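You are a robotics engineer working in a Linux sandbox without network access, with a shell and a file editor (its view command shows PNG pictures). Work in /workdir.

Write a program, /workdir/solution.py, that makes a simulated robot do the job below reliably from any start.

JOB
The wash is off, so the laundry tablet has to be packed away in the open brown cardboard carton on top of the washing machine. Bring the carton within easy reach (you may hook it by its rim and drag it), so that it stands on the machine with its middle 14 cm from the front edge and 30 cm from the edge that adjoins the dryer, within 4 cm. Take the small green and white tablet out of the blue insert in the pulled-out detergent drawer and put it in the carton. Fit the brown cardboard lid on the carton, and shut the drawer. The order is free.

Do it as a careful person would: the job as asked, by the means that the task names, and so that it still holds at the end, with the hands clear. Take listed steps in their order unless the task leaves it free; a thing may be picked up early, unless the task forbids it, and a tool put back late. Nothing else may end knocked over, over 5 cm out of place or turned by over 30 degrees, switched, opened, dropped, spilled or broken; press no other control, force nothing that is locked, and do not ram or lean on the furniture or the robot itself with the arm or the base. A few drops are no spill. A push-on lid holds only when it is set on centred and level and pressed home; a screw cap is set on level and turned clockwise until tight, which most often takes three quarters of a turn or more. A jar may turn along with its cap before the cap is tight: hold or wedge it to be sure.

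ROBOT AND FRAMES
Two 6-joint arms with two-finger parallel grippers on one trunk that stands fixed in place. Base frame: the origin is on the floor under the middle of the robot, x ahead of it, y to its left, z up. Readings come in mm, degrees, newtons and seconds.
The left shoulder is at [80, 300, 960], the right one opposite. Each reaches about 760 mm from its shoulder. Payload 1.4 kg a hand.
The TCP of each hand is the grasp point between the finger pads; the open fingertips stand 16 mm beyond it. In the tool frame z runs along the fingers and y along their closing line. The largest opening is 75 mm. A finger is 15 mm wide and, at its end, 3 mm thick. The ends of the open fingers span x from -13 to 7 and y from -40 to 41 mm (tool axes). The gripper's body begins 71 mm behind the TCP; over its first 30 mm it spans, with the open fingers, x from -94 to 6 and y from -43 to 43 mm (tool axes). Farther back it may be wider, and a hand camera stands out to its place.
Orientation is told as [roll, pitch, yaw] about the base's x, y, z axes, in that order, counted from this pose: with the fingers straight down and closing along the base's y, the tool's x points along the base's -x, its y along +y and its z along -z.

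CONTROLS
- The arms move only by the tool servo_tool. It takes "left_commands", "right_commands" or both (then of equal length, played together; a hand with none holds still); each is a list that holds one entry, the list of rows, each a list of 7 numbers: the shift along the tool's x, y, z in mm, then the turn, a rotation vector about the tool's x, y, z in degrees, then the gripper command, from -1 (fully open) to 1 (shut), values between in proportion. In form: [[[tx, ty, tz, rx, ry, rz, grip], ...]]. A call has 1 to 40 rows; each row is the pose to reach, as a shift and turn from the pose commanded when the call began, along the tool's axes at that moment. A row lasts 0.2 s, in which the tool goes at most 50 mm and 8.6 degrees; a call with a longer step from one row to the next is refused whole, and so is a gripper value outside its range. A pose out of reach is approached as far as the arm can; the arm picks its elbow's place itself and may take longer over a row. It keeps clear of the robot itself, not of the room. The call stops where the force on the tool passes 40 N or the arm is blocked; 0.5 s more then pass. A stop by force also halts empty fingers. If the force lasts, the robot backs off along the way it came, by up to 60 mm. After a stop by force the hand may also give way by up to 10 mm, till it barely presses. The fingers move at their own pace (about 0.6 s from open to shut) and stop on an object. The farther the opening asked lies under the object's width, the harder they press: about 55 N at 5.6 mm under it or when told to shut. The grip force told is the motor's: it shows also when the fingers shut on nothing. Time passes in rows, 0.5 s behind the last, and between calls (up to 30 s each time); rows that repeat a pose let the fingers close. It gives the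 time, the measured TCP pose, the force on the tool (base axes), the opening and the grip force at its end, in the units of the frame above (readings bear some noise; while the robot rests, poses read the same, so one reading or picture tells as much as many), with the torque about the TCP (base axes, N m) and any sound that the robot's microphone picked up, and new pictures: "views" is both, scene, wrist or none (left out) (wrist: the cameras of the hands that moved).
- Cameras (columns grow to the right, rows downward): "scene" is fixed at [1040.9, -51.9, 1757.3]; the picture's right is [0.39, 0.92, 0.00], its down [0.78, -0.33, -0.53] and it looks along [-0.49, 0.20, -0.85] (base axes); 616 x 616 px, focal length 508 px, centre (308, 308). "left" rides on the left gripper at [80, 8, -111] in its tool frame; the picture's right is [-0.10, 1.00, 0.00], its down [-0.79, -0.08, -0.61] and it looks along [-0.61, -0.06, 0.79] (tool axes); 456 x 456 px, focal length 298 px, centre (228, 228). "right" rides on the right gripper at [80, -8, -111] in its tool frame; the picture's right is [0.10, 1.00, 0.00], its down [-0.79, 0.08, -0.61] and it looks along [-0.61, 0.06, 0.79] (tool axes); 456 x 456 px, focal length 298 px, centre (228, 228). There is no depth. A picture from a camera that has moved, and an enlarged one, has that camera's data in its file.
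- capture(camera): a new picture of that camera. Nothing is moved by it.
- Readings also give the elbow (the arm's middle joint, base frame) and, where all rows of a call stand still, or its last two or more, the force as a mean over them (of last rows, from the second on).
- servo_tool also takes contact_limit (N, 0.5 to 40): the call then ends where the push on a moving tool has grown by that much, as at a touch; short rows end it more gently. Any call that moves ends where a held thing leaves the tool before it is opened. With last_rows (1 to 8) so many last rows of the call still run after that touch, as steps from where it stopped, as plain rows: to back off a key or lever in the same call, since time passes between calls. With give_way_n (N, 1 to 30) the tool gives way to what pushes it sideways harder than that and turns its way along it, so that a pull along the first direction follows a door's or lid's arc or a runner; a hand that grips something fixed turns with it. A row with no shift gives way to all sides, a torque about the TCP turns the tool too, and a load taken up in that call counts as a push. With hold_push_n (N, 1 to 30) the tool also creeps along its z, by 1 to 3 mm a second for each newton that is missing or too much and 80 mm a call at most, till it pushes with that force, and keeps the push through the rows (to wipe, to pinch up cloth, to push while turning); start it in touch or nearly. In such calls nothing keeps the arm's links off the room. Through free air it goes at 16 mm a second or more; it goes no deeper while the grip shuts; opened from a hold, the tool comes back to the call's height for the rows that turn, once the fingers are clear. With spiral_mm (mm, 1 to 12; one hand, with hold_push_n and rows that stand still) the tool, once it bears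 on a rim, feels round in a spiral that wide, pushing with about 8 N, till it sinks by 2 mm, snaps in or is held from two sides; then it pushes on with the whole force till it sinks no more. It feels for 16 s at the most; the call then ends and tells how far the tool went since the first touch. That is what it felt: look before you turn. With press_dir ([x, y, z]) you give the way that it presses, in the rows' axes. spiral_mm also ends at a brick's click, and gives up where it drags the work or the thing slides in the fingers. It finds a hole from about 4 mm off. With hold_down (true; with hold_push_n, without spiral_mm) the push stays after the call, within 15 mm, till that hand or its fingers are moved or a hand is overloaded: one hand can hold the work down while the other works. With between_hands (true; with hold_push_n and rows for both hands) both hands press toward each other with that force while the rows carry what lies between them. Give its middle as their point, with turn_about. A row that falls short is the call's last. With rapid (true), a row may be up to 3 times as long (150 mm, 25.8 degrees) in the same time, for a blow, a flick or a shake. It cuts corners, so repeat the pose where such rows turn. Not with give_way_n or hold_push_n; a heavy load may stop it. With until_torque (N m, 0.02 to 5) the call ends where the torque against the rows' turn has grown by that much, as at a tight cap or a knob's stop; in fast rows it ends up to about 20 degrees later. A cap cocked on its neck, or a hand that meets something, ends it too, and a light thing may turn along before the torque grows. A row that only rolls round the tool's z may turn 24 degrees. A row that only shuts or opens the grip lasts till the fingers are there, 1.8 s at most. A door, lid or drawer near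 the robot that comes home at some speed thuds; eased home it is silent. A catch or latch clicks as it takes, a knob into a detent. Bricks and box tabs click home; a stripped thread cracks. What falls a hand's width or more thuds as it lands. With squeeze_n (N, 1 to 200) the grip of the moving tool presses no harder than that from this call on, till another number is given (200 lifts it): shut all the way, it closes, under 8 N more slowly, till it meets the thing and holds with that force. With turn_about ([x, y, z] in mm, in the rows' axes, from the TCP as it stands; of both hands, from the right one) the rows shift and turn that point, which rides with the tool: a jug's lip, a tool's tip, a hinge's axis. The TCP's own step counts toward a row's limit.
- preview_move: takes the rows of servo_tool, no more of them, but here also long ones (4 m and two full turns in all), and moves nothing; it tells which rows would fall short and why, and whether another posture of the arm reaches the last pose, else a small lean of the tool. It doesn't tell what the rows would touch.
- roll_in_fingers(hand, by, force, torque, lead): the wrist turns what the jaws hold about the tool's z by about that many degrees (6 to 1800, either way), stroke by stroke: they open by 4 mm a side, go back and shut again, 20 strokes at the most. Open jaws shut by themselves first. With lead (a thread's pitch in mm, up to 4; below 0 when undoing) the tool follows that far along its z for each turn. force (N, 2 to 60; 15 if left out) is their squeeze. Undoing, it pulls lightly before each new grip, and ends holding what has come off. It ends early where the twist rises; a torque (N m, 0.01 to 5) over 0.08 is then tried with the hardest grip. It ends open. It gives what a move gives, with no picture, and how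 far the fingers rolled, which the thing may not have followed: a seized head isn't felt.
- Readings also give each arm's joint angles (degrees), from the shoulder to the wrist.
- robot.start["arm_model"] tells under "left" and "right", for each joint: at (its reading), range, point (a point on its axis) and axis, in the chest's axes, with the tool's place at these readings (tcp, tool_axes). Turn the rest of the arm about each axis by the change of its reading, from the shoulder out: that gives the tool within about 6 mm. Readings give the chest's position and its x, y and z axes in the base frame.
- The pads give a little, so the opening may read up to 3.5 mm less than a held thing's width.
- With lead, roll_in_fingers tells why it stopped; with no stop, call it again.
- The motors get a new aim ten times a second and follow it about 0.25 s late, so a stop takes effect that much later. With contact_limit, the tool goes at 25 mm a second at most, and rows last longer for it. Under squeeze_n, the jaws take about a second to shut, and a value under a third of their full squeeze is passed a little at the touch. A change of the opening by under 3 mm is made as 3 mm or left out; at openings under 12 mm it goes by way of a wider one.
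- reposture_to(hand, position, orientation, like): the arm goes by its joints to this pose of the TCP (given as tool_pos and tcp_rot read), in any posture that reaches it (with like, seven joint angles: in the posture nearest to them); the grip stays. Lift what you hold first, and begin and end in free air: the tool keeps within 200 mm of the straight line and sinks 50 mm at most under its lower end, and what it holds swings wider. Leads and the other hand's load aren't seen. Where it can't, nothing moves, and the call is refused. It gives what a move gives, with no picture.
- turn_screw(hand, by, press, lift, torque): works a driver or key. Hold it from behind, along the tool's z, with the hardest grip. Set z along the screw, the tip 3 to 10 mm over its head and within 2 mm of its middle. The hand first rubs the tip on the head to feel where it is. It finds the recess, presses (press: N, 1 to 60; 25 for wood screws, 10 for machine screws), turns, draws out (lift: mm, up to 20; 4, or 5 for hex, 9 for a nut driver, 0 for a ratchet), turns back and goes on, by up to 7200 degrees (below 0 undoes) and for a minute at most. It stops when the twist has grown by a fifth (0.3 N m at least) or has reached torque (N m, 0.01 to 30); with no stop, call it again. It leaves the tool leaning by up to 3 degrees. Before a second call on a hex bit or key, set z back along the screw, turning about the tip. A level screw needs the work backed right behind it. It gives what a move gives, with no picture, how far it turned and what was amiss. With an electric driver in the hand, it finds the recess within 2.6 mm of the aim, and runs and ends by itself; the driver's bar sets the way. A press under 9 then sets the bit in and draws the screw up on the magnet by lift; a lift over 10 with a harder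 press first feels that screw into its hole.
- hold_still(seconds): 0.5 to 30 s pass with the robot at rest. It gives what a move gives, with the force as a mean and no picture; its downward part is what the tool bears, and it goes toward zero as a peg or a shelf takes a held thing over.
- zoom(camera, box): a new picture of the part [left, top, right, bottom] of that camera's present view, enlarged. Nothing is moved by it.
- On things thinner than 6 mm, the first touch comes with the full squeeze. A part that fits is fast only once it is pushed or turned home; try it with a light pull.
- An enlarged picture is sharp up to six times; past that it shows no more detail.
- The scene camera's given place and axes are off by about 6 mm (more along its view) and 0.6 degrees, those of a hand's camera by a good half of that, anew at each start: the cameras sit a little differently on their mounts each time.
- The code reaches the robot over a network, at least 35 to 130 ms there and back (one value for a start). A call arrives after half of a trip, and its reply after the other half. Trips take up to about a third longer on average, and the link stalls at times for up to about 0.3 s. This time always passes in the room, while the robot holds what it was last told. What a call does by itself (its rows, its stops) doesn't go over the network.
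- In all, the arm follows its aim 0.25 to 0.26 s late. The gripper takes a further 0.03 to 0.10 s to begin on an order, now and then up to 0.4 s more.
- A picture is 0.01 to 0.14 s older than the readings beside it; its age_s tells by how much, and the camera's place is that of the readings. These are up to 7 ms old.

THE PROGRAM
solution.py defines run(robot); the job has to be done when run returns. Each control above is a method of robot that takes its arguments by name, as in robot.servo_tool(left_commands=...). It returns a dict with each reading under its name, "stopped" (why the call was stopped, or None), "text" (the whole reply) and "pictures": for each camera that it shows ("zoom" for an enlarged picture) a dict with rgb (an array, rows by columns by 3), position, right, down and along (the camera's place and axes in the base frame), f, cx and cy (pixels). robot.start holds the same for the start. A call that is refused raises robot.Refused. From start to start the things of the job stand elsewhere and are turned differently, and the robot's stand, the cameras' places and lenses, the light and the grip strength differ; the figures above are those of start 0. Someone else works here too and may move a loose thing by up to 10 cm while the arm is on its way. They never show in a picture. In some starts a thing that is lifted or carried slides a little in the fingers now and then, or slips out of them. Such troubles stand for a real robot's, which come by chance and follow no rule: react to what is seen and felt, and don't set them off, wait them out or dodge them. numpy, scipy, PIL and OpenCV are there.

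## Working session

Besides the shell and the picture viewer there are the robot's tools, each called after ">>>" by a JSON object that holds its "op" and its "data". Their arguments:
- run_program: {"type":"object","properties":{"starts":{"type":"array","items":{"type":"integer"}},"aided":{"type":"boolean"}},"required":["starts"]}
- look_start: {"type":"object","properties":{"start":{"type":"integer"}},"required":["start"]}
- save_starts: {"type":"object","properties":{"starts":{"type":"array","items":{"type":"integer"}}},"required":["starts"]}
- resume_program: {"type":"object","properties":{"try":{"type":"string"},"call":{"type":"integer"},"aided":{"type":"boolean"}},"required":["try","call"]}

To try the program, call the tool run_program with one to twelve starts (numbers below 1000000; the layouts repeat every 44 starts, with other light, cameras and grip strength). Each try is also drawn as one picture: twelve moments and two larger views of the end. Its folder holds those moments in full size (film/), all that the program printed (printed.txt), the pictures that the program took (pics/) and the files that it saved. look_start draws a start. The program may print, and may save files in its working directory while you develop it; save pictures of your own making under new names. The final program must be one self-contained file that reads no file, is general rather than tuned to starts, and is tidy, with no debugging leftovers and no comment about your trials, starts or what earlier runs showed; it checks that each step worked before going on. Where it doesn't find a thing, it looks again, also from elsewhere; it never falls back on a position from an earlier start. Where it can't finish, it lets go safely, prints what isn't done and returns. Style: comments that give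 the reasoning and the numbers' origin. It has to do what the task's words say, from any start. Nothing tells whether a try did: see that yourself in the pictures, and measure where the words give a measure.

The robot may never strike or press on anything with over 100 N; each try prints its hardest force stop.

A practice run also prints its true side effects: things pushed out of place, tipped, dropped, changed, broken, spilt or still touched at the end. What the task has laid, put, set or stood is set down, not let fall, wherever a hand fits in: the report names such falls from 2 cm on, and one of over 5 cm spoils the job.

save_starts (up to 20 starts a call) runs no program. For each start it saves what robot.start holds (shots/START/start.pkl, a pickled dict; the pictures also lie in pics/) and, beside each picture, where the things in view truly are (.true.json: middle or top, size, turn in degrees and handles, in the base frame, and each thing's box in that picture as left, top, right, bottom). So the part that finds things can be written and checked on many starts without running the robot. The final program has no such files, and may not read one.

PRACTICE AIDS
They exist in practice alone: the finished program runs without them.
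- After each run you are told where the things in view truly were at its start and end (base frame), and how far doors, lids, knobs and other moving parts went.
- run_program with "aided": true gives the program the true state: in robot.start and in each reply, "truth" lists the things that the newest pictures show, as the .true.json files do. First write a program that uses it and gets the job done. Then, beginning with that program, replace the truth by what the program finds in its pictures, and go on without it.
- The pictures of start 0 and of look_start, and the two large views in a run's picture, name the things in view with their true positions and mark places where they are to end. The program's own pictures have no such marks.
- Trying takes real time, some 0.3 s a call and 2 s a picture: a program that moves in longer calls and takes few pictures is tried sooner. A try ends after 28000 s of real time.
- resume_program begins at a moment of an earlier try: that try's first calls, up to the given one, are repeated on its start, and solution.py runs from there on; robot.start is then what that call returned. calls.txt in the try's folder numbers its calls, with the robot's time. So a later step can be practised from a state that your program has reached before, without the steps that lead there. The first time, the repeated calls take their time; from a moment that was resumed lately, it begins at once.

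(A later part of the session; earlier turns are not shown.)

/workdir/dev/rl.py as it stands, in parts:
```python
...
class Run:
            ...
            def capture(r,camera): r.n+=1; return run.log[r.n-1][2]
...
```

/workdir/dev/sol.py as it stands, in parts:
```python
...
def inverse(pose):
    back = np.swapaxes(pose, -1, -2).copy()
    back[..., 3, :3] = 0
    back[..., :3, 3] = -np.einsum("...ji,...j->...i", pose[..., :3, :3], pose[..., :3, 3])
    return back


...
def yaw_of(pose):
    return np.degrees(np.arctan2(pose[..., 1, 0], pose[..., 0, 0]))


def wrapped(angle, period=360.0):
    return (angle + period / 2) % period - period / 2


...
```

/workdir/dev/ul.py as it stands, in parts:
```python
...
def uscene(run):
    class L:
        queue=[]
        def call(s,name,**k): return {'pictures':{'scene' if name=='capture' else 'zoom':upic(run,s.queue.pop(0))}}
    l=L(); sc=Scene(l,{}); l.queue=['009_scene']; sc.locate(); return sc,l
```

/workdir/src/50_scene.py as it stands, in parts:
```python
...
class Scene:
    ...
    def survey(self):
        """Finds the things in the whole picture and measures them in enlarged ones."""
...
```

View /workdir/runs/075_start587/film.png

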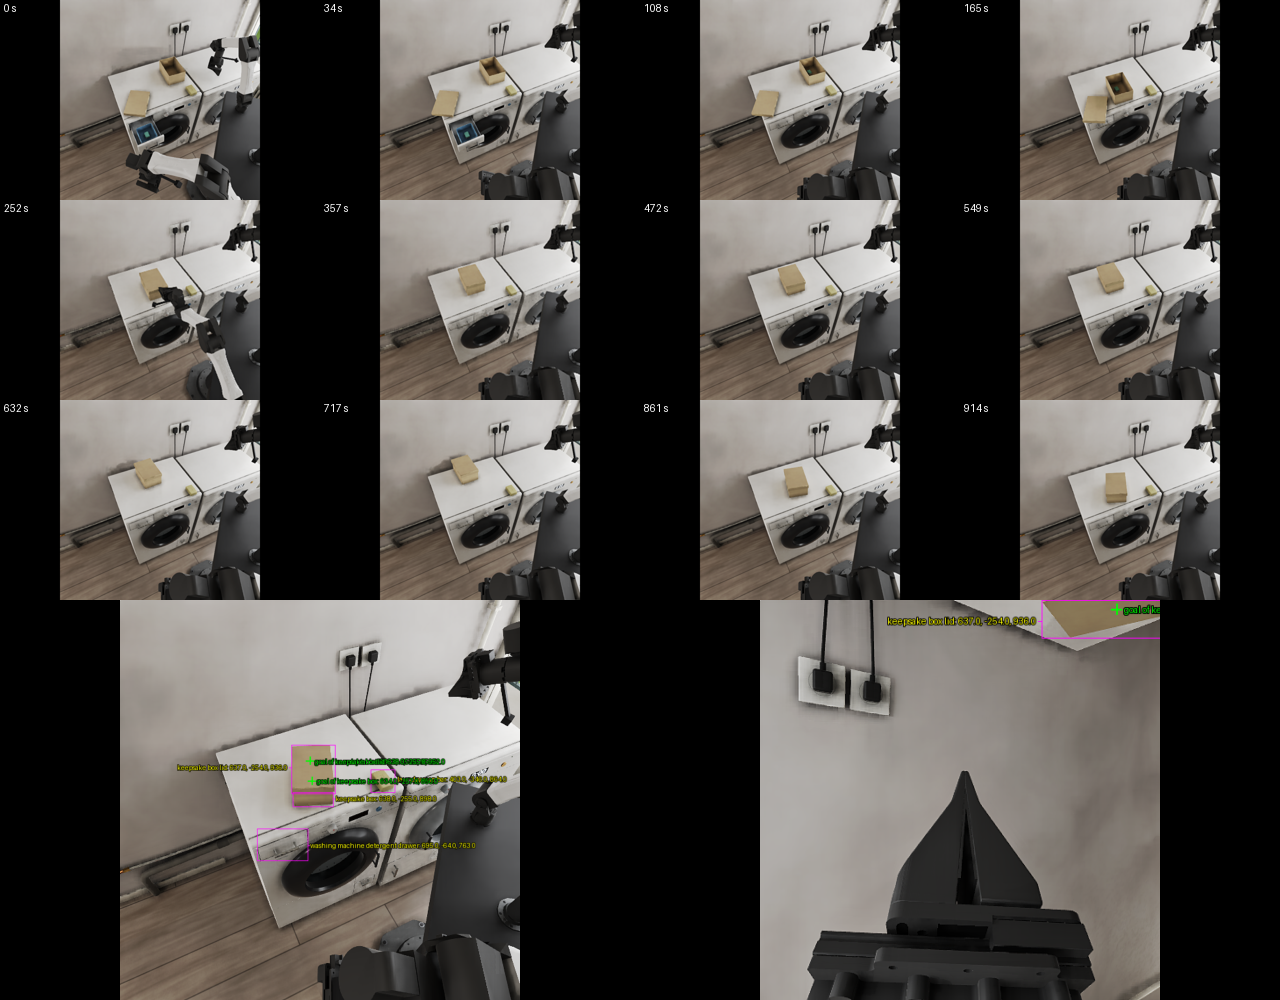

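```bash
cd /workdir/dev; ls ../runs/075_start587/pics | grep png | wc -l; ls ../runs/075_start587/pics | grep png | tr '\n' ' ' | cut -c1-3000; grep -n "def seat_lid\|def nudge\|def press\|def next_step\|def push" ../src/*.py; cat ul.py
```

```text
249
000_left.png 000_right.png 000_scene.png 001_left.png 003_right.png 005_scene.png 009_scene.png 010_scene.png 011_zoom.png 012_zoom.png 013_zoom.png 017_zoom.png 019_right.png 022_zoom.png 023_zoom.png 026_zoom.png 031_scene.png 032_zoom.png 033_zoom.png 034_zoom.png 039_right.png 055_zoom.png 058_right.png 065_zoom.png 070_scene.png 071_zoom.png 072_zoom.png 073_zoom.png 078_left.png 093_scene.png 094_zoom.png 095_zoom.png 096_zoom.png 100_zoom.png 105_right.png 109_zoom.png 110_zoom.png 113_zoom.png 115_zoom.png 120_scene.png 121_zoom.png 122_zoom.png 123_zoom.png 126_zoom.png 127_right.png 132_zoom.png 133_zoom.png 136_zoom.png 140_scene.png 141_zoom.png 142_zoom.png 143_zoom.png 147_zoom.png 149_left.png 159_zoom.png 160_zoom.png 163_zoom.png 167_zoom.png 168_zoom.png 177_zoom.png 181_scene.png 182_zoom.png 185_zoom.png 187_left.png 193_zoom.png 196_scene.png 197_zoom.png 200_zoom.png 202_left.png 206_zoom.png 209_zoom.png 212_scene.png 213_zoom.png 216_zoom.png 218_left.png 226_zoom.png 228_zoom.png 230_zoom.png 233_scene.png 234_zoom.png 237_zoom.png 240_left.png 245_zoom.png 248_zoom.png 251_scene.png 252_zoom.png 255_zoom.png 258_right.png 265_zoom.png 267_zoom.png 269_zoom.png 272_scene.png 273_zoom.png 276_zoom.png 278_right.png 282_zoom.png 286_scene.png 287_zoom.png 290_zoom.png 292_right.png 296_zoom.png 300_scene.png 301_zoom.png 304_zoom.png 306_right.png 310_zoom.png 313_scene.png 314_zoom.png 317_zoom.png 319_right.png 326_zoom.png 329_scene.png 330_zoom.png 333_zoom.png 335_right.png 339_zoom.png 342_scene.png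 343_zoom.png 346_zoom.png 348_right.png 352_zoom.png 355_scene.png 356_zoom.png 359_zoom.png 361_right.png 366_zoom.png 369_scene.png 370_zoom.png 373_zoom.png 375_right.png 379_zoom.png 382_scene.png 383_zoom.png 386_zoom.png 388_right.png 392_zoom.png 395_scene.png 396_zoom.png 399_zoom.png 401_right.png 407_zoom.png 410_scene.png 411_zoom.png 414_zoom.png 416_right.png 422_zoom.png 425_scene.png 426_zoom.png 429_zoom.png 431_right.png 438_zoom.png 441_scene.png 442_zoom.png 445_zoom.png 447_right.png 451_zoom.png 454_scene.png 455_zoom.png 458_zoom.png 460_right.png 467_zoom.png 470_scene.png 471_zoom.png 474_zoom.png 476_right.png 480_zoom.png 482_zoom.png 485_scene.png 486_zoom.png 489_zoom.png 491_right.png 495_zoom.png 497_zoom.png 500_scene.png 501_zoom.png 504_zoom.png 506_right.png 510_zoom.png 512_zoom.png 515_scene.png 516_zoom.png 519_zoom.png 521_right.png 525_zoom.png 528_scene.png 529_zoom.png 532_zoom.png 535_right.png 539_zoom.png 541_zoom.png 543_zoom.png 546_scene.png 547_zoom.png 550_zoom.png 553_right.png 557_zoom.png 560_scene.png 561_zoom.png 564_zoom.png 568_right.png 572_zoom.png 576_scene.png 577_zoom.png 580_zoom.png 582_right.png 586_zoom.png 588_zoom.png 590_zoom.png 592_zoom.png 594_zoom.png 598_scene.png 599_zoom.png 602_zoom.png 604_left.png 610_zoom.png 612_zoom.png 615_scene.png 616_zoom.png 619_zoom.png 623_left.png 630_zoom.png 632_zoom.png 634_zoom.png 636_zoom.png 639_scene.png 640_zo
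../src/10_head.py:107:def nudged(pose, step):
../src/60_plan.py:285:    def push_drawer(self):
../src/60_plan.py:325:    def nudge(self, carton, lid, out, length):
../src/70_job.py:34:    def next_step(self):
../src/70_job.py:348:    def pressing(self, plan, force):
../src/70_job.py:381:    def nudge_lid(self, plan, side):
../src/70_job.py:400:    def press_lid(self, plan):
"a scene from the pictures of an unaided run"
from rl import *
import json
from PIL import Image
def upic(run,name):
    p=f'/workdir/runs/{run}/pics/{name}'; d=json.load(open(p+'.json')); d['rgb']=np.array(Image.open(p+'.png').convert('RGB')); return d
def uscene(run):
    class L:
        queue=[]
        def call(s,name,**k): return {'pictures':{'scene' if name=='capture' else 'zoom':upic(run,s.queue.pop(0))}}
    l=L(); sc=Scene(l,{}); l.queue=['009_scene']; sc.locate(); return sc,l
```

```bash
cd /workdir/dev; sed -n 1,260p ../src/70_job.py
```

```text
# ---------------------------------------------------------------- the job

CARD_SQUEEZE, LID_SQUEEZE, TABLET_SQUEEZE = 15.0, 22.0, 20.0    # N; gentle, yet well over the weights
LID_SAGGED = LID[2] - 4                     # an opening under this tells that the lid has turned in the grip
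SLIDE_PUSH, HOME_PUSH = 8.0, 12.0           # N; of a fingertip on the lid
DRAWER_PUSH = 34.0                          # N; a catch takes 25 at the most, the joints' friction 8
MOST_STEPS, MOST_SETBACKS = 40, 14          # the job needs about 8 steps when all goes well
MOST_FREEINGS, MOST_SHOVES = 5, 6           # steps to get at the tablet, and to move the shut carton
BREAKDOWNS = ArithmeticError, ValueError, IndexError, cv2.error     # of a fit on a picture that makes no sense


def within_reach(plan, what):
    if not np.isfinite(plan.cost):
        raise Setback(f"neither hand can reach {what}")
    return plan


class Job:
    """Looks, picks the step that is due, does it, and looks again, till nothing is left."""

    def __init__(self, robot):
        self.link = Link(robot)
        self.arms = {hand: Arm(self.link, hand) for hand in HANDS}
        self.scene = Scene(self.link, self.arms)
        self.planner = Planner(self.scene, self.arms)
        self.rests, self.stance = {}, 0
        self.ready = self.pressed = False
        self.freeings = self.shoves = 0
        self.slide_push, self.last_side = SLIDE_PUSH, np.zeros(3)
        self.errand = None                  # while something is carried: how to put it back

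    # -- deciding

    def next_step(self):
        """The step that is due, with its arguments; None when the job is done."""
        scene = self.scene
        if not scene.packed:
            return (self.seek_tablet,) if scene.tablet is None else self.packing_step()
        if scene.drawer_out:
            return self.shut_drawer, within_reach(self.planner.push_drawer(), "the drawer")
        return self.closing_step() if scene.covered else self.covering_step()

    def as_far_as_can(self, action, way, plan_for):
        """A step for the whole way, else for its first part; the rest follows with a new grip."""
        for end in () if way is None else (len(way), 8, 6, 4):
            plan = plan_for(way[:end])
            if np.isfinite(plan.cost):
                return action, plan, way[:end]
        return None

    def carton_step(self, way):
        return self.as_far_as_can(self.drag_carton, way, self.planner.drag)

    def lid_step(self, way):
        return self.as_far_as_can(self.slide_lid, way, self.planner.slide)

    def packing_step(self):
        scene, planner = self.scene, self.planner
        # A lid far out is fetched first, since the carton at its goal may bar the way to it.
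        if min(norm(scene.lid[:2, 3] - arm_base(hand)[:2]) for hand in HANDS) > 620:
            step = self.lid_step(planner.clearing_way())
            if step:
                return step
        better, worse = sorted((planner.pick_tablet(arm, scene.tablet) for arm in self.arms.values()),
                               key=lambda pick: pick[0].cost)
        if better[0].cost == np.inf:
            return self.freeing_step()
        # A hand that is far more cramped at the tablet than the other one is the last resort.
        step = None if worse[0].cost < better[0].cost + 25 else self.tablet_step([better])
        if not step and worse[0].cost < np.inf:
            step = self.tablet_step([better, worse])
        step = step or self.lid_step(planner.clearing_way())
        if not step:
            raise Setback("no way is found to bring tablet and carton together")
        return step

    def freeing_step(self):
        """No hand gets at the tablet: something stands too near it, or a part of it was mistaken for the whole."""
        scene = self.scene
        self.freeings += 1
        if self.freeings > MOST_FREEINGS:
            raise Setback("neither hand can reach the tablet")
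        lid, carton = (scene.lid, LID), (scene.carton, CARTON)
        for (pose, size), other, step_for in ((lid, carton, self.lid_step), (carton, lid, self.carton_step)):
            if footprint_gap(pose, size, scene.tablet, TABLET) < 50:        # half the hand's width
                away = (pose - scene.tablet)[:3, 3] * [1, 1, 0]
                for move in placed(turn("z", np.array([0, 40, -40, 75, -75])), [50 * away / norm(away)])[:, 0]:
                    step = step_for(scene.way(pose, moved(move) @ pose, size, other))
                    if step:
                        return step
        scene.tablet = None
        return (self.seek_tablet,)

    def tablet_step(self, picks):
        scene, planner = self.scene, self.planner
        puts = [planner.put_tablet(plan.arm, scene.carton, width + 16).cost for plan, width, _ in picks]
        direct = (self.pack_tablet, *picks[np.argmin(puts)]) if min(puts) < np.inf else None
        if min(puts) < ROOMY:
            return direct
        # Where the hand would be cramped in the carton, that is first brought nearer.
        return (self.carton_step(planner.packing_way([(plan.arm, width + 16) for plan, width, _ in picks]))
                or direct or self.relay_step(*picks[0]))

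    def relay_step(self, plan, width, play):
        """Where one hand reaches the tablet and only the other the carton, it is laid ready for that one."""
        scene, planner = self.scene, self.planner
        other = next(arm for arm in self.arms.values() if arm is not plan.arm)
        relay = planner.relay_tablet(plan, width + 16, other)
        if relay is None or norm(step_between(relay[-1], plan.poses[-1])) < 8:
            return None
        if planner.put_tablet(other, scene.carton, TABLET[0] + 16).cost < np.inf:
            return self.pack_tablet, plan, width, play, relay
        return self.carton_step(planner.packing_way([(other, TABLET[0] + 16)], relay))

    def covering_step(self):
        scene, planner = self.scene, self.planner

        def carton_way(to, lid):
            return scene.way(scene.carton, to, CARTON, (lid, LID))

        def lid_way(to, carton):
            return scene.way(scene.lid, to, LID, (carton, CARTON))

        for pick, grasp, out, lid, carton in itertools.islice(planner.lid_plans(), 150):
            if planner.lay_lid(pick.arm, grasp, out, scene.carton if carton is None else carton) is None:
                continue
            if lid is None and carton is None:
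                return self.put_lid_on, pick, grasp, out
            # Where both have to move, one goes first, past the other, which must then have a way too.
            step = None
            if lid is not None and (carton is None or carton_way(carton, lid) is not None):
                step = self.lid_step(lid_way(lid, scene.carton))
            if not step and carton is not None and (lid is None or lid_way(lid, carton) is not None):
                step = self.carton_step(carton_way(carton, scene.lid))
            if not step and lid is not None and lid_way(lid, scene.carton) is None:
                step = self.carton_step(planner.yielding_way(lid))
            if step:
                return step
        raise Setback("no way is found to put the lid on")

    def closing_step(self):
        scene, planner = self.scene, self.planner
        if not scene.seated:
            return self.seating_step()
        if not self.pressed:
            return self.press_lid, within_reach(planner.slide((scene.carton @ SEAT)[None]), "the lid")
        off = scene.off_goal(scene.carton)
        # Once it has been moved shut, the carton is left alone wherever it is surely good enough.
        if off < (GOOD_ENOUGH if self.shoves else NEAR_GOAL):
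            return None
        self.shoves += 1
        seat = scene.carton @ SEAT
        goal = planner.on_machine(*GOAL[:, None], seat[2, 3], yaw_of(seat))[0]
        step = self.lid_step(scene.way(seat, goal, LID, None)) if self.shoves <= MOST_SHOVES else None
        if step is None and off > GOOD_ENOUGH:
            raise Setback("no way is found to bring the shut carton to its place")
        return step

    def seating_step(self):
        scene = self.scene
        offset = (inverse(scene.carton) @ scene.lid)[:3, 3]
        # Lying level on the rim, the lid has to go in from where it overhangs.
        sides = scene.low_sides() or [np.sign(offset[i]) * np.eye(3)[i] for i in (0, 1)]
        options = [(self.planner.nudge(scene.carton, scene.lid, side, max(side @ offset, 0) + 10), side)
                   for side in sides]
        # Two low sides take turns, since one may jam the other.
        plan, side = min(options, key=lambda option: option[0].cost + 100 * (option[1] @ self.last_side > 0))
        self.last_side = side
        step = (self.nudge_lid, plan, side) if plan.cost < np.inf else self.lid_step(self.planner.seating_way(sides))
        if not step:
            raise Setback("neither hand can reach the lid's low side")
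        return step

    # -- between the steps

    def stand_back(self):
        """Folds the empty arms away, out of the camera's sight; another stance gives it another view."""
        if self.errand:
            self.end_errand(done=False)
        for arm in self.arms.values():
            if arm.hand not in self.rests:
                self.rests[arm.hand] = self.planner.rest(arm)
            rest = self.rests[arm.hand][3 * self.stance % len(self.rests[arm.hand])]
            if norm(step_between(arm.aim, rest)) > 1:
                arm.travel(rest, self.scene.blocks(arm))

    def get_bearings(self):
        """The hands start low over the things; they rise by the shoulder alone before they swing."""
        scene = self.scene
        for arm in self.arms.values():
            scene.hand_view(arm)
            joints = arm_joints(arm.hand, arm.aim)
            joints[1] = max(joints[1] - 14, -40)
            arm.glide(arm_frames(arm.hand, joints)[3], pace=25)
        if scene.locate():
            scene.carton, scene.lid = scene.sight_boxes()
            scene.sight_soap()
            self.stand_back()
            self.ready = scene.locate()
        if not self.ready:
            raise Unseen("the machine with its open drawer isn't to be seen")

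    def approach(self, plan, gap, thing):
        """Brings the hand before a thing; gives the plan's poses as it has to aim them to meet that."""
        arm, scene = plan.arm, self.scene
        arm.grip(gap)
        arm.travel(plan.poses[0], scene.blocks(arm))
        if not scene.stands_still(thing):
            raise Setback(f"the {thing} has been moved")
        arm.settle(plan.poses[0])
        return moved(scene.hand_error(arm, scene.hand_view(arm), thing, plan.poses[1, :3, 3])) @ plan.poses

    def look_once_more(self, touched):
        """Before a thing is moved: a hand that has missed it, or the other one in its way, would sweep them off."""
        for thing in ("lid",) if self.scene.covered else ("carton", "lid"):
            if not self.scene.stands_still(thing, thing == touched):
                raise Setback(f"the {thing} has been moved")

    @contextmanager
    def visit(self, plan, gap, thing, leave):
        """Approaches a thing and, whatever happens there, takes the hand away empty."""
        arm, poses = plan.arm, self.approach(plan, gap, thing)
        try:
            yield poses
        finally:
            if arm.gap != gap:
                arm.grip(gap)
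            arm.glide(leave(arm.aim), pace=15)

    def take(self, arm, poses, width, squeeze, blocks, across=None, check=None):
        """Takes a thing by the poses (before, on, lifted), and notes how to put it back.

        For the lid, across leads from the side that is held to the far one, and check tells how far
        off the fingers have shut; if that is much, they shut anew.  Gives the tool's pose as they did.
        """
        before, on, lifted = poses
        gap = arm.gap
        arm.reach(before)
        lead = step_between(before, arm.aim)            # noted in free air, since a touch spoils it
        try:
            for mendings_left in (2, 1, 0):
                arm.reach(on)
                arm.grip(0, squeeze_n=squeeze)
                error = check() if check and mendings_left else np.zeros(3)
                if norm(error) < 6:
                    break
                arm.grip(gap)
                on, lifted = moved(-error) @ [on, lifted]
            if abs(arm.opening - width) > 7:
                raise arm.failure("the fingers missed")
            gripped, on = arm.pose, arm.aim
            arm.glide(nudged(lifted, lead))
            arm.settle(lifted, within=8, at_worst=np.inf)
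        except Setback:
            arm.grip(gap)
            arm.glide(nudged(before, lead))
            raise
        arm.trail = [arm.aim]
        self.errand = arm, gap, (nudged(before, lead), on, arm.aim), blocks, across
        return gripped
```

```bash
cd /workdir/dev; sed -n 345,415p ../src/70_job.py; sed -n 318,359p ../src/60_plan.py; grep -n "def low_sides" -B22 -A16 ../src/50_scene.py; cat > /tmp/mont.py <<'E'
import sys,glob,os
from PIL import Image,ImageDraw
run=sys.argv[1]; names=sys.argv[3:]; n=int(sys.argv[2]); w=1500//n
im=Image.new('RGB',(w*n,w*((len(names)+n-1)//n)))
for i,x in enumerate(names):
    p=glob.glob(f'/workdir/runs/{run}/pics/{int(x):03d}_*.png')[0]
    t=Image.open(p).convert('RGB').resize((w,w)); ImageDraw.Draw(t).text((3,3),x,fill=(255,0,0)); im.paste(t,(w*(i%n),w*(i//n)))
im.save('/workdir/dev/m2.png')
E
python3 /tmp/mont.py 075_start587 6 182 197 213 234 252 273 287 301 314 330 343 356 370 383 396 411 426 442 455 471 486 501 516 529 547 561 577 599 616 640
```

```text
            arm.reach(*(goal @ inverse(stage) @ arm.pose for stage in stages))

    @contextmanager
    def pressing(self, plan, force):
        """A fingertip bears on the lid with about that force; yields the commands for its way."""
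        arm, up, along = plan.arm, np.eye(3)[2], plan.poses[1, :3, 2]
        # Far out the arm gives way by 0.9 mm a newton, and the soft wrist by 3 more across the fingers.
        lever = np.clip(norm((plan.poses[1, :3, 3] - arm_base(arm.hand))[:2]) / 480, 0.7, 1)
        give = force * (0.9 * lever ** 2 * up + 3.0 * (up - along[2] * along))
        with self.visit(plan, 0, "lid", lambda tool: moved(give + 34 * up) @ tool) as (_, *touch, _):
            arm.reach(shift(z=14) @ touch[0])
            commands = [moved(-give) @ arm.offset(pose) for pose in touch]
            arm.glide(commands[0], pace=7)
            self.look_once_more("lid")
            lead = arm.aim[:3, 3] - arm.pose[:3, 3]
            yield commands
            # The arm is still bent by the friction and would fling the lid on as the finger lifts.
            arm.glide(moved((arm.pose[:3, 3] + lead - arm.aim[:3, 3]) * [1, 1, 0]) @ arm.aim, pace=12)

    def slide_lid(self, plan, way):
        """Slides the lid, and the carton if it is on that.  It lags, so the camera sees it home."""
        arm, scene = plan.arm, self.scene
        with self.pressing(plan, self.slide_push) as commands:
            for _ in range(6):
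                start, was = arm.pose[:3, 3], scene.lid[:3, 3]
                arm.glide(*commands, pace=12)
                step = (arm.pose[:3, 3] - start) * [1, 1, 0]
                if not scene.follow_lid(step) or norm(scene.lid[:3, 3] - was) < 0.6 * norm(step) - 5:
                    self.slide_push = min(self.slide_push + 2, HOME_PUSH)
                    arm.shun(plan.poses[1])
                    raise Setback("the finger has slipped on the lid")
                miss = (way[-1, :3, 3] - scene.lid[:3, 3]) * [1, 1, 0]
                if not 5 < norm(miss) < 70:
                    break
                commands = [moved(miss) @ arm.aim]

    def nudge_lid(self, plan, side):
        """Pushes a low skirt in, by strokes, till the one opposite drops or the carton goes along instead."""
        arm, scene = plan.arm, self.scene
        start, level = scene.carton, not scene.low_sides()
        inward = -start[:3, :3] @ side
        with self.visit(plan, NUDGE_GAP, "lid", lambda tool: moved(-35 * inward) @ tool) as (clear, close, _):
            arm.reach(clear)
            arm.shun(arm.pose)              # if it has to be done again, then in another way
            arm.glide(arm.offset(close), pace=8)
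            for _ in range(5):
                # The skirt rises as it goes in; fingers that kept their height would jam it.
                stroke = max((scene.carton[:3, 3] - scene.lid[:3, 3]) @ inward, 0) + 8
                arm.glide(moved(stroke * (inward + [0, 0, 0.2])) @ arm.aim, pace=8)
                if not scene.measure_covered([scene.carton]) or scene.seated or displacement(scene.carton, start) > 12:
                    break
                print("stroke", round(stroke), (inverse(scene.carton) @ scene.lid)[:3, 3].round())
                if not level and not any(low @ side > 0 for low in scene.low_sides()):
                    break

    def press_lid(self, plan):
        with self.pressing(plan, HOME_PUSH):
            self.pressed = True

    def pack_tablet(self, plan, width, play, relay=None):
        """Takes the tablet to the carton, or by the poses of a relay to where the other hand can get it."""
        arm, scene = plan.arm, self.scene
        above, near, on = self.approach_tablet(plan, width + play)
        arm.reach(above)                    # a slanting way down could meet the insert's rim
        self.take(arm, (near, on, above), width, TABLET_SQUEEZE, lambda: scene.blocks(arm))
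        arm.load = np.array([[0, 0, TIP - 7, 20.0]])
        if relay is None:
            entry, *down = self.hold_tablet_over_carton(arm, width + 16)
        else:
            entry, *down = moved((on - plan.poses[-1])[:3, 3]) @ relay      # at the same slant the error is the same
            arm.travel(entry, scene.blocks(arm), pace=28)
        blocks = self.scene.blocks(arm, lid=False, carton=False)
        rating[over] = 2 * arm.rate(paths[over], blocks, LID_GAP, 3 + margin, margin)
        # The robot refuses to near its beam, and the hand's error may add 20 mm toward that.
        rating += dips / 4 + 2 * tight(hand_room(paths[..., 1:3, :, :], [block(*BEAM)], LID_GAP).min(-1) - 25, 30)
        best = np.argmin(rating, -1)
        return np.take_along_axis(paths, best[..., None, None, None, None], 2)[:, :, 0], rating.min(-1) + cost

    def nudge(self, carton, lid, out, length):
        """Fingertips that push the lid's skirt on one side in by a length: clear of it, close, and done."""
        along, aside, dip, roll = combinations((-0.25, 0, 0.25), np.arange(-165, 181, 15),
                                               (4, 12, 22, 34, 48, 62, 76), (-90, 90))
        cost = 60 * along ** 2 + (dip / 28) ** 2
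        # A lid that is turned on the carton is pushed toward the end that stands out.
        along = np.clip(along - 0.15 * wrapped(yaw_of(lid) - yaw_of(carton), 180), -0.7, 0.7)
        inward = -carton[:3, :3] @ out
        lid = lid @ turn("z", 180 * (lid[:3, 0] @ carton[:3, 0] < 0))
        spots = placed(lid, (out + along[:, None] * np.cross([0, 0, 1], out)) * LID / 2)
        axes = pointing(np.degrees(np.arctan2(inward[1], inward[0])) + aside, dip, roll)
        # Fingers that come from the side or from above touch with their flanks.
        askance = 1 - axes[:, :3, 2] @ inward
        touch = tip_at(spots - np.outer(10 * np.minimum(askance, 1), inward), axes)
        paths = moved(np.outer((-2 * STAND_OFF, -STAND_OFF, length), inward)) @ touch[:, None]
        cost += 12 * askance + tight(1.35 - askance, 0.3) + 15 * (off_axis(paths[:, 0], lid[:3, 3]) > 60)
        cost += tight(hand_room(touch, [(lid, LID), (carton, CARTON)], NUDGE_GAP, FINGER_ENDS) - 5, 10)
        paths, cost = paths[np.isfinite(cost)], cost[np.isfinite(cost)]
        return best_of(cheapest(arm, paths, cost + arm.rate(paths, self.scene.blocks(arm, carton=False, lid=False),
                                                            NUDGE_GAP, 14)) for arm in self.arms)

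    def seating_way(self, sides):
        """A way for the lid, still askew and taking the carton along, to where a low side can be reached."""
        scene = self.scene
        x, y = combinations(np.arange(-20, 280, 30.0), np.arange(160, 470, 30.0))
        places = self.on_machine(x, y, TOP + CARTON[2] / 2, yaw_of(scene.carton))
        on_carton, steps = inverse(scene.carton) @ scene.lid, (inverse(scene.carton) @ places)[:, :3, 3]
        # Moved toward a low side, the lid would slide off.
        cost = (norm(steps) / 20 + tight(scene.footing(places, CARTON) - 45, 20)
                + tight(0.3 * norm(steps) - (steps @ np.transpose(sides)).max(-1), 1))
        for i in cheapest_few(cost):
            cost[i] += min(self.nudge(places[i], places[i] @ on_carton, side, 20).cost for side in sides)
        ways = (scene.way(scene.carton, places[i], CARTON, None) for i in cheapest_few(cost))
        return next((way @ on_carton for way in ways if way is not None), None)

177-                self.carton, self.lid = levelled(carton, CARTON), lid
178-                return True
179-        return False
180-
181-    def fit_on_top(self, view, cartons):
182-        """The lid's pose, tried from all the ways it may lie on a carton that stands about there."""
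183-        starts = [*askew(SKIRT * WAYS, 17 * WAYS), *askew(SKIRT * WAYS[1:], 40 * WAYS[1:]), shift(z=SKIRT) @ SEAT]
184-        fits = [fit_box(view, carton @ start, LID, FREE_SPREAD, behind=[(carton, CARTON)])
185-                for carton in cartons for start in starts]
186-        x, y = combinations(*(np.linspace(-0.42, 0.42, 12) * side for side in LID[:2]))
187-        for lid, support, _ in sorted(fits, key=lambda fit: -fit[1]):
188-            # An open carton has nearly the outline of a shut one, but a dark inside.
189-            spots = placed(lid, np.stack([x, y, 0 * x + LID[2] / 2], -1))
190-            face = sample(view.bright, view.pixels(spots[view.shows(spots)]))
191-            if support >= SURE and len(face) and np.percentile(face, 10) > 0.6 * np.percentile(face, 90):
192-                return lid
193-        return None
194-
195-    @property
196-    def covered(self):
197-        return self.lid is not None and self.lid[2, 3] > RIM - 2 * LID[2]
198-
199:    def low_sides(self):
200-        """The carton's sides toward which the lid slopes; a skirt on the rim makes 7 degrees or more."""
201-        normal = (inverse(self.carton) @ self.lid)[:3, 2]
202-        return [np.sign(normal[i]) * np.eye(3)[i] for i in (0, 1) if abs(normal[i]) > np.sin(np.radians(3.3))]
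203-
204-    @property
205-    def seated(self):
206-        return self.covered and not self.low_sides() and self.lid[2, 3] < (self.carton @ SEAT)[2, 3] + SKIRT / 2
207-
208-    def measure(self, guess, size, spread, others=(), behind=()):
209-        """A box's pose from an enlarged picture: None if it isn't there, the guess if it is hidden."""
210-        view = self.close_view(guess[:3, 3], 165)
211-        for look, least in ((TAN_EDGE, SURE - 0.05), (GLARE_EDGE, SURE + 0.05)):
212-            pose, support, share = fit_box(view, guess, size, spread, others, behind, look=look)
213-            if share < 0.15:
214-                return guess
215-            if support >= least:
```

View /workdir/dev/m2.png

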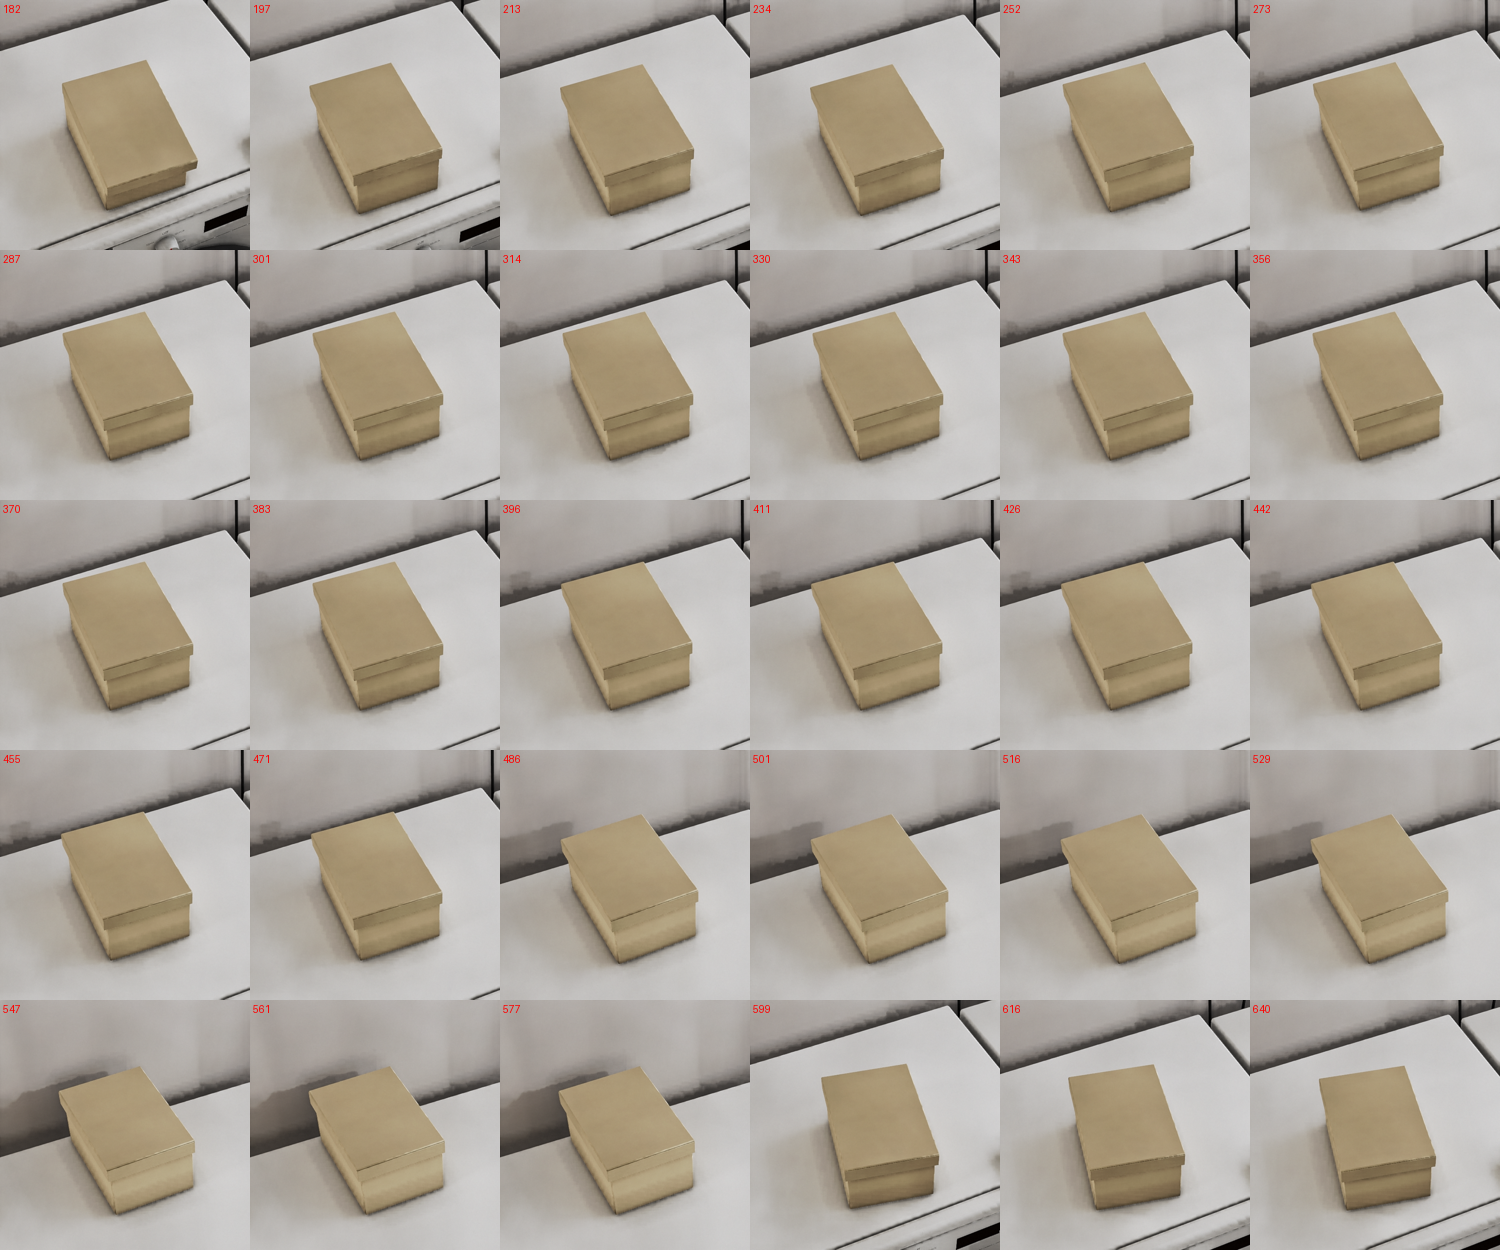

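```bash
cd /workdir/dev; export OMP_NUM_THREADS=1; sed -n 133,180p ../src/50_scene.py; cat > t1.py <<'E'
from ul import *
run='075_start587'
sc,l=uscene(run)
sc.packed=True
for n in (181,196,212,233,251,272,300,382,454,485,515,546,576,598,615,639):
    l.queue=[f'{n:03d}_scene']+[f'{n+1:03d}_zoom']*6
    try:
        sc.look() if hasattr(sc,'look') else sc.survey()
        rel=inverse(sc.carton)@sc.lid
        print(n,sc.carton[:3,3].round(),rel[:3,3].round(1),np.degrees(rel[:2,2]).round(1),round(float(wrapped(yaw_of(rel),180)),1),sc.seated)
    except Exception as e: print(n,repr(e))
E
python3 t1.py | grep -v "^[a-z]"; cat > ../solution.py <<'E'
def run(robot):
    r = robot.capture(camera="scene")
    for t in r["truth"]:
        if "keepsake" in str(t): print(t)
E
```

```text
    def survey(self):
        """Finds the things in the whole picture and measures them in enlarged ones."""
        self.wide_view()
        self.sight_soap()
        # What held before is tried first, since a shut carton may pass for an open one.
        attempts = (self.find_covered, self.find_apart) if self.covered else (self.find_apart, self.find_covered)
        if not any(attempt() for attempt in attempts):
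            raise Unseen("the carton and the lid aren't both to be seen")

    def find_apart(self):
        """Measures carton and lid where each stands on the machine; tells whether they do."""
        rough_carton, rough_lid = self.sight_boxes()
        if rough_carton is None or rough_lid is None:
            return False
        carton = self.measure_standing(rough_carton, CARTON, [(rough_lid, LID)])
        lid = self.measure_standing(rough_lid, LID, [(rough_carton, CARTON)])
        if carton is None or lid is None:
            return False
        self.carton, self.lid = carton, lid
        return True

    def measure_standing(self, guess, size, others):
        poses = (self.measure(guess, size, spread, others) for spread in STANDING_SPREADS)
        return next((levelled(pose, size) for pose in poses if pose is not None), None)

    def find_covered(self):
        guesses = search_box(self.overview, self.machine, CARTON, strict=0.6)[:2]
        return self.measure_covered(guesses + ([] if self.carton is None else [self.carton]))

    def measure_covered(self, guesses):
        """Measures a lid on the carton, seated or askew, and the carton by what shows below it."""
        if not guesses:
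            return False
        view = self.close_view(guesses[0][:3, 3] + [0, 0, 20], 195)
        lid = self.fit_on_top(view, guesses)
        if lid is None:
            return False
        guesses = [*guesses, *levelled(lid, CARTON) @ moved(22 * WAYS)]
        # A lid that was laid up there and still lies there has a carton under it, however faintly that shows.
        for look, least in ((TAN_EDGE, SURE - 0.15), (GLARE_EDGE, SURE / 2 if self.covered else SURE)):
            fits = (fit_box(view, guess, CARTON, FLAT_SPREAD, [(lid, LID)], look=look) for guess in guesses)
            carton, support, _ = max(fits, key=lambda fit: fit[1])
            if support >= least:
                self.carton, self.lid = levelled(carton, CARTON), lid
                return True
        return False

181 [ 632. -248.  898.] [ 48.9 -12.9  74.2] [ 4.7 -1.6] -0.9 False
196 [ 642. -257.  898.] [ 31.  -15.3  71.9] [-2.1 -0.9] -0.8 False
212 [ 666. -283.  898.] [ 31.7 -15.3  70.4] [-1.7 -1.3] -0.5 False
233 [ 666. -282.  898.] [ 31.5 -15.2  70.7] [-1.7 -1. ] -0.7 False
251 [ 696. -319.  898.] [ 33.2 -13.8  70.2] [-1.6 -1. ] -0.6 False
272 [ 698. -321.  898.] [ 34.7 -13.6  69.1] [-1.5 -0.9] -0.8 False
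300 [ 698. -321.  898.] [ 34.1 -13.9  70.1] [-1.6 -1. ] -0.8 False
382 [ 698. -321.  898.] [ 34.2 -14.   70.2] [-1.6 -1. ] -0.8 False
454 [ 713. -335.  898.] [ 35.5 -15.7  72. ] [-1.5 -0.9] -0.6 False
485 [ 749. -374.  898.] [ 47.7 -23.2  81.7] [-2.2 -0.8] -1.0 False
515 [ 749. -374.  898.] [ 43.2 -21.5  77.3] [-1.8 -1.4] -0.8 False
546 [ 787. -406.  898.] [ 44.5 -21.   76.3] [-1.5 -1.1] -0.7 False
576 [ 787. -406.  898.] [ 0.1 -1.3 37.7] [0.7 0.4] 0.2 True
598 [ 638. -278.  898.] [17.8 -4.9 54.4] [-1.4 -0.6] -0.7 False
615 [ 649. -295.  898.] [12.6 -4.3 51.5] [-1.1 -0.5] -0.7 False
639 [ 648. -294.  898.] [18.7 -4.6 54.1] [-0.9 -0. ] -0.6 False
```

>>> {"op": "resume_program", "data": {"try": "075_start587", "call": 212, "aided": true}}

```text
start 587: the program ran to its end; ended at 296 s after 1 calls; force stops 0; side effects: none; picture: runs/076_start587/film.png
truly, at the start (base frame, mm): keepsake box middle [588.0, -461.0, 898.0], turned 132.0 degrees; washing machine top top [686.0, -318.0, 850.0], turned 135.0 degrees; laundry tablet middle [593.0, 38.0, 754.0], turned 135.0 degrees; keepsake box lid middle [718.0, -112.0, 862.0], turned 103.0 degrees; washing machine detergent drawer middle [575.0, 56.0, 763.0], slid to 170.0 (shut 0.0, open 170.0); tumble dryer programme dial middle [170.0, -464.0, 779.0], turned to 0.0 degrees (shut 0.0, open 210.0); laundry soap bar middle [403.0, -346.0, 864.0], turned 135.0 degrees; washing machine power key middle [350.0, -325.0, 775.0], slid to -0.0 (shut 0.0, open 2.0); detergent insert middle [593.0, 38.0, 766.0], turned -135.0 degrees; washing machine start key middle [389.0, -286.0, 775.0], slid to -0.0 (shut 0.0, open 2.0); tumble dryer cord middle [569.0, -769.0, 781.0]; tumble dryer door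 middle [74.0, -550.0, 510.0], turned to 0.0 degrees (shut 0.0, open 125.0); tumble dryer plug middle [583.0, -781.0, 1080.0], turned -135.0 degrees; washing machine cord middle [648.0, -703.0, 777.0]
truly, at the end (base frame, mm): keepsake box middle [666.0, -279.0, 898.0], turned 133.0 degrees; keepsake box lid middle [667.0, -279.0, 936.0], turned 133.0 degrees; washing machine detergent drawer middle [695.0, -64.0, 763.0], slid to 0.1 (shut 0.0, open 170.0); detergent insert middle [717.0, -84.0, 766.0], turned -135.0 degrees; laundry soap bar middle [403.0, -346.0, 864.0], turned 135.0 degrees; washing machine start key middle [389.0, -286.0, 775.0], slid to -0.0 (shut 0.0, open 2.0); washing machine power key middle [350.0, -325.0, 775.0], slid to -0.0 (shut 0.0, open 2.0); washing machine door middle [512.0, -141.0, 510.0], turned to 0.0 degrees (shut 0.0, open 125.0)
truly, parts that move: washing machine detergent drawer slides from 0 (shut) to 170 (open) mm: 170 at the start, -0 to 170 on the way, 0.1 at the end; tumble dryer programme dial turns from 0 (shut) to 210 (open) degrees: 0 at the start, 0 to 0 on the way, 0 at the end; washing machine power key slides from 0 (shut) to 2 (open) mm: -0 at the start, -0 to -0 on the way, -0 at the end; washing machine start key slides from 0 (shut) to 2 (open) mm: -0 at the start, -0 to -0 on the way, -0 at the end; tumble dryer door turns from 0 (shut) to 125 (open) degrees: 0 at the start, 0 to 0 on the way, 0 at the end; washing machine programme dial turns from 0 (shut) to 300 (open) degrees: 0 at the start, 0 to 0 on the way, 0 at the end; washing machine door turns from 0 (shut) to 125 (open) degrees: 0 at the start, 0 to 0 on the way, 0 at the end; washing machine drum turns from 0 (shut) to 360 (open) degrees: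 0 at the start, 0 to 0 on the way, 0 at the end
{'name': 'keepsake box', 'centre': [666.0, -279.0, 898.0], 'size': [192.0, 132.0, 96.0], 'yaw': 133.0, 'tilt': 0, 'foot_top_z': [850.0, 946.0]}
{'name': 'keepsake box lid', 'centre': [667.0, -279.0, 936.0], 'size': [200.0, 140.0, 25.0], 'yaw': 133.0, 'tilt': 0, 'foot_top_z': [924.0, 949.0]}
```

```bash
cd /workdir; cp dev/final_075.py solution.py
```

```text
(no output)
```

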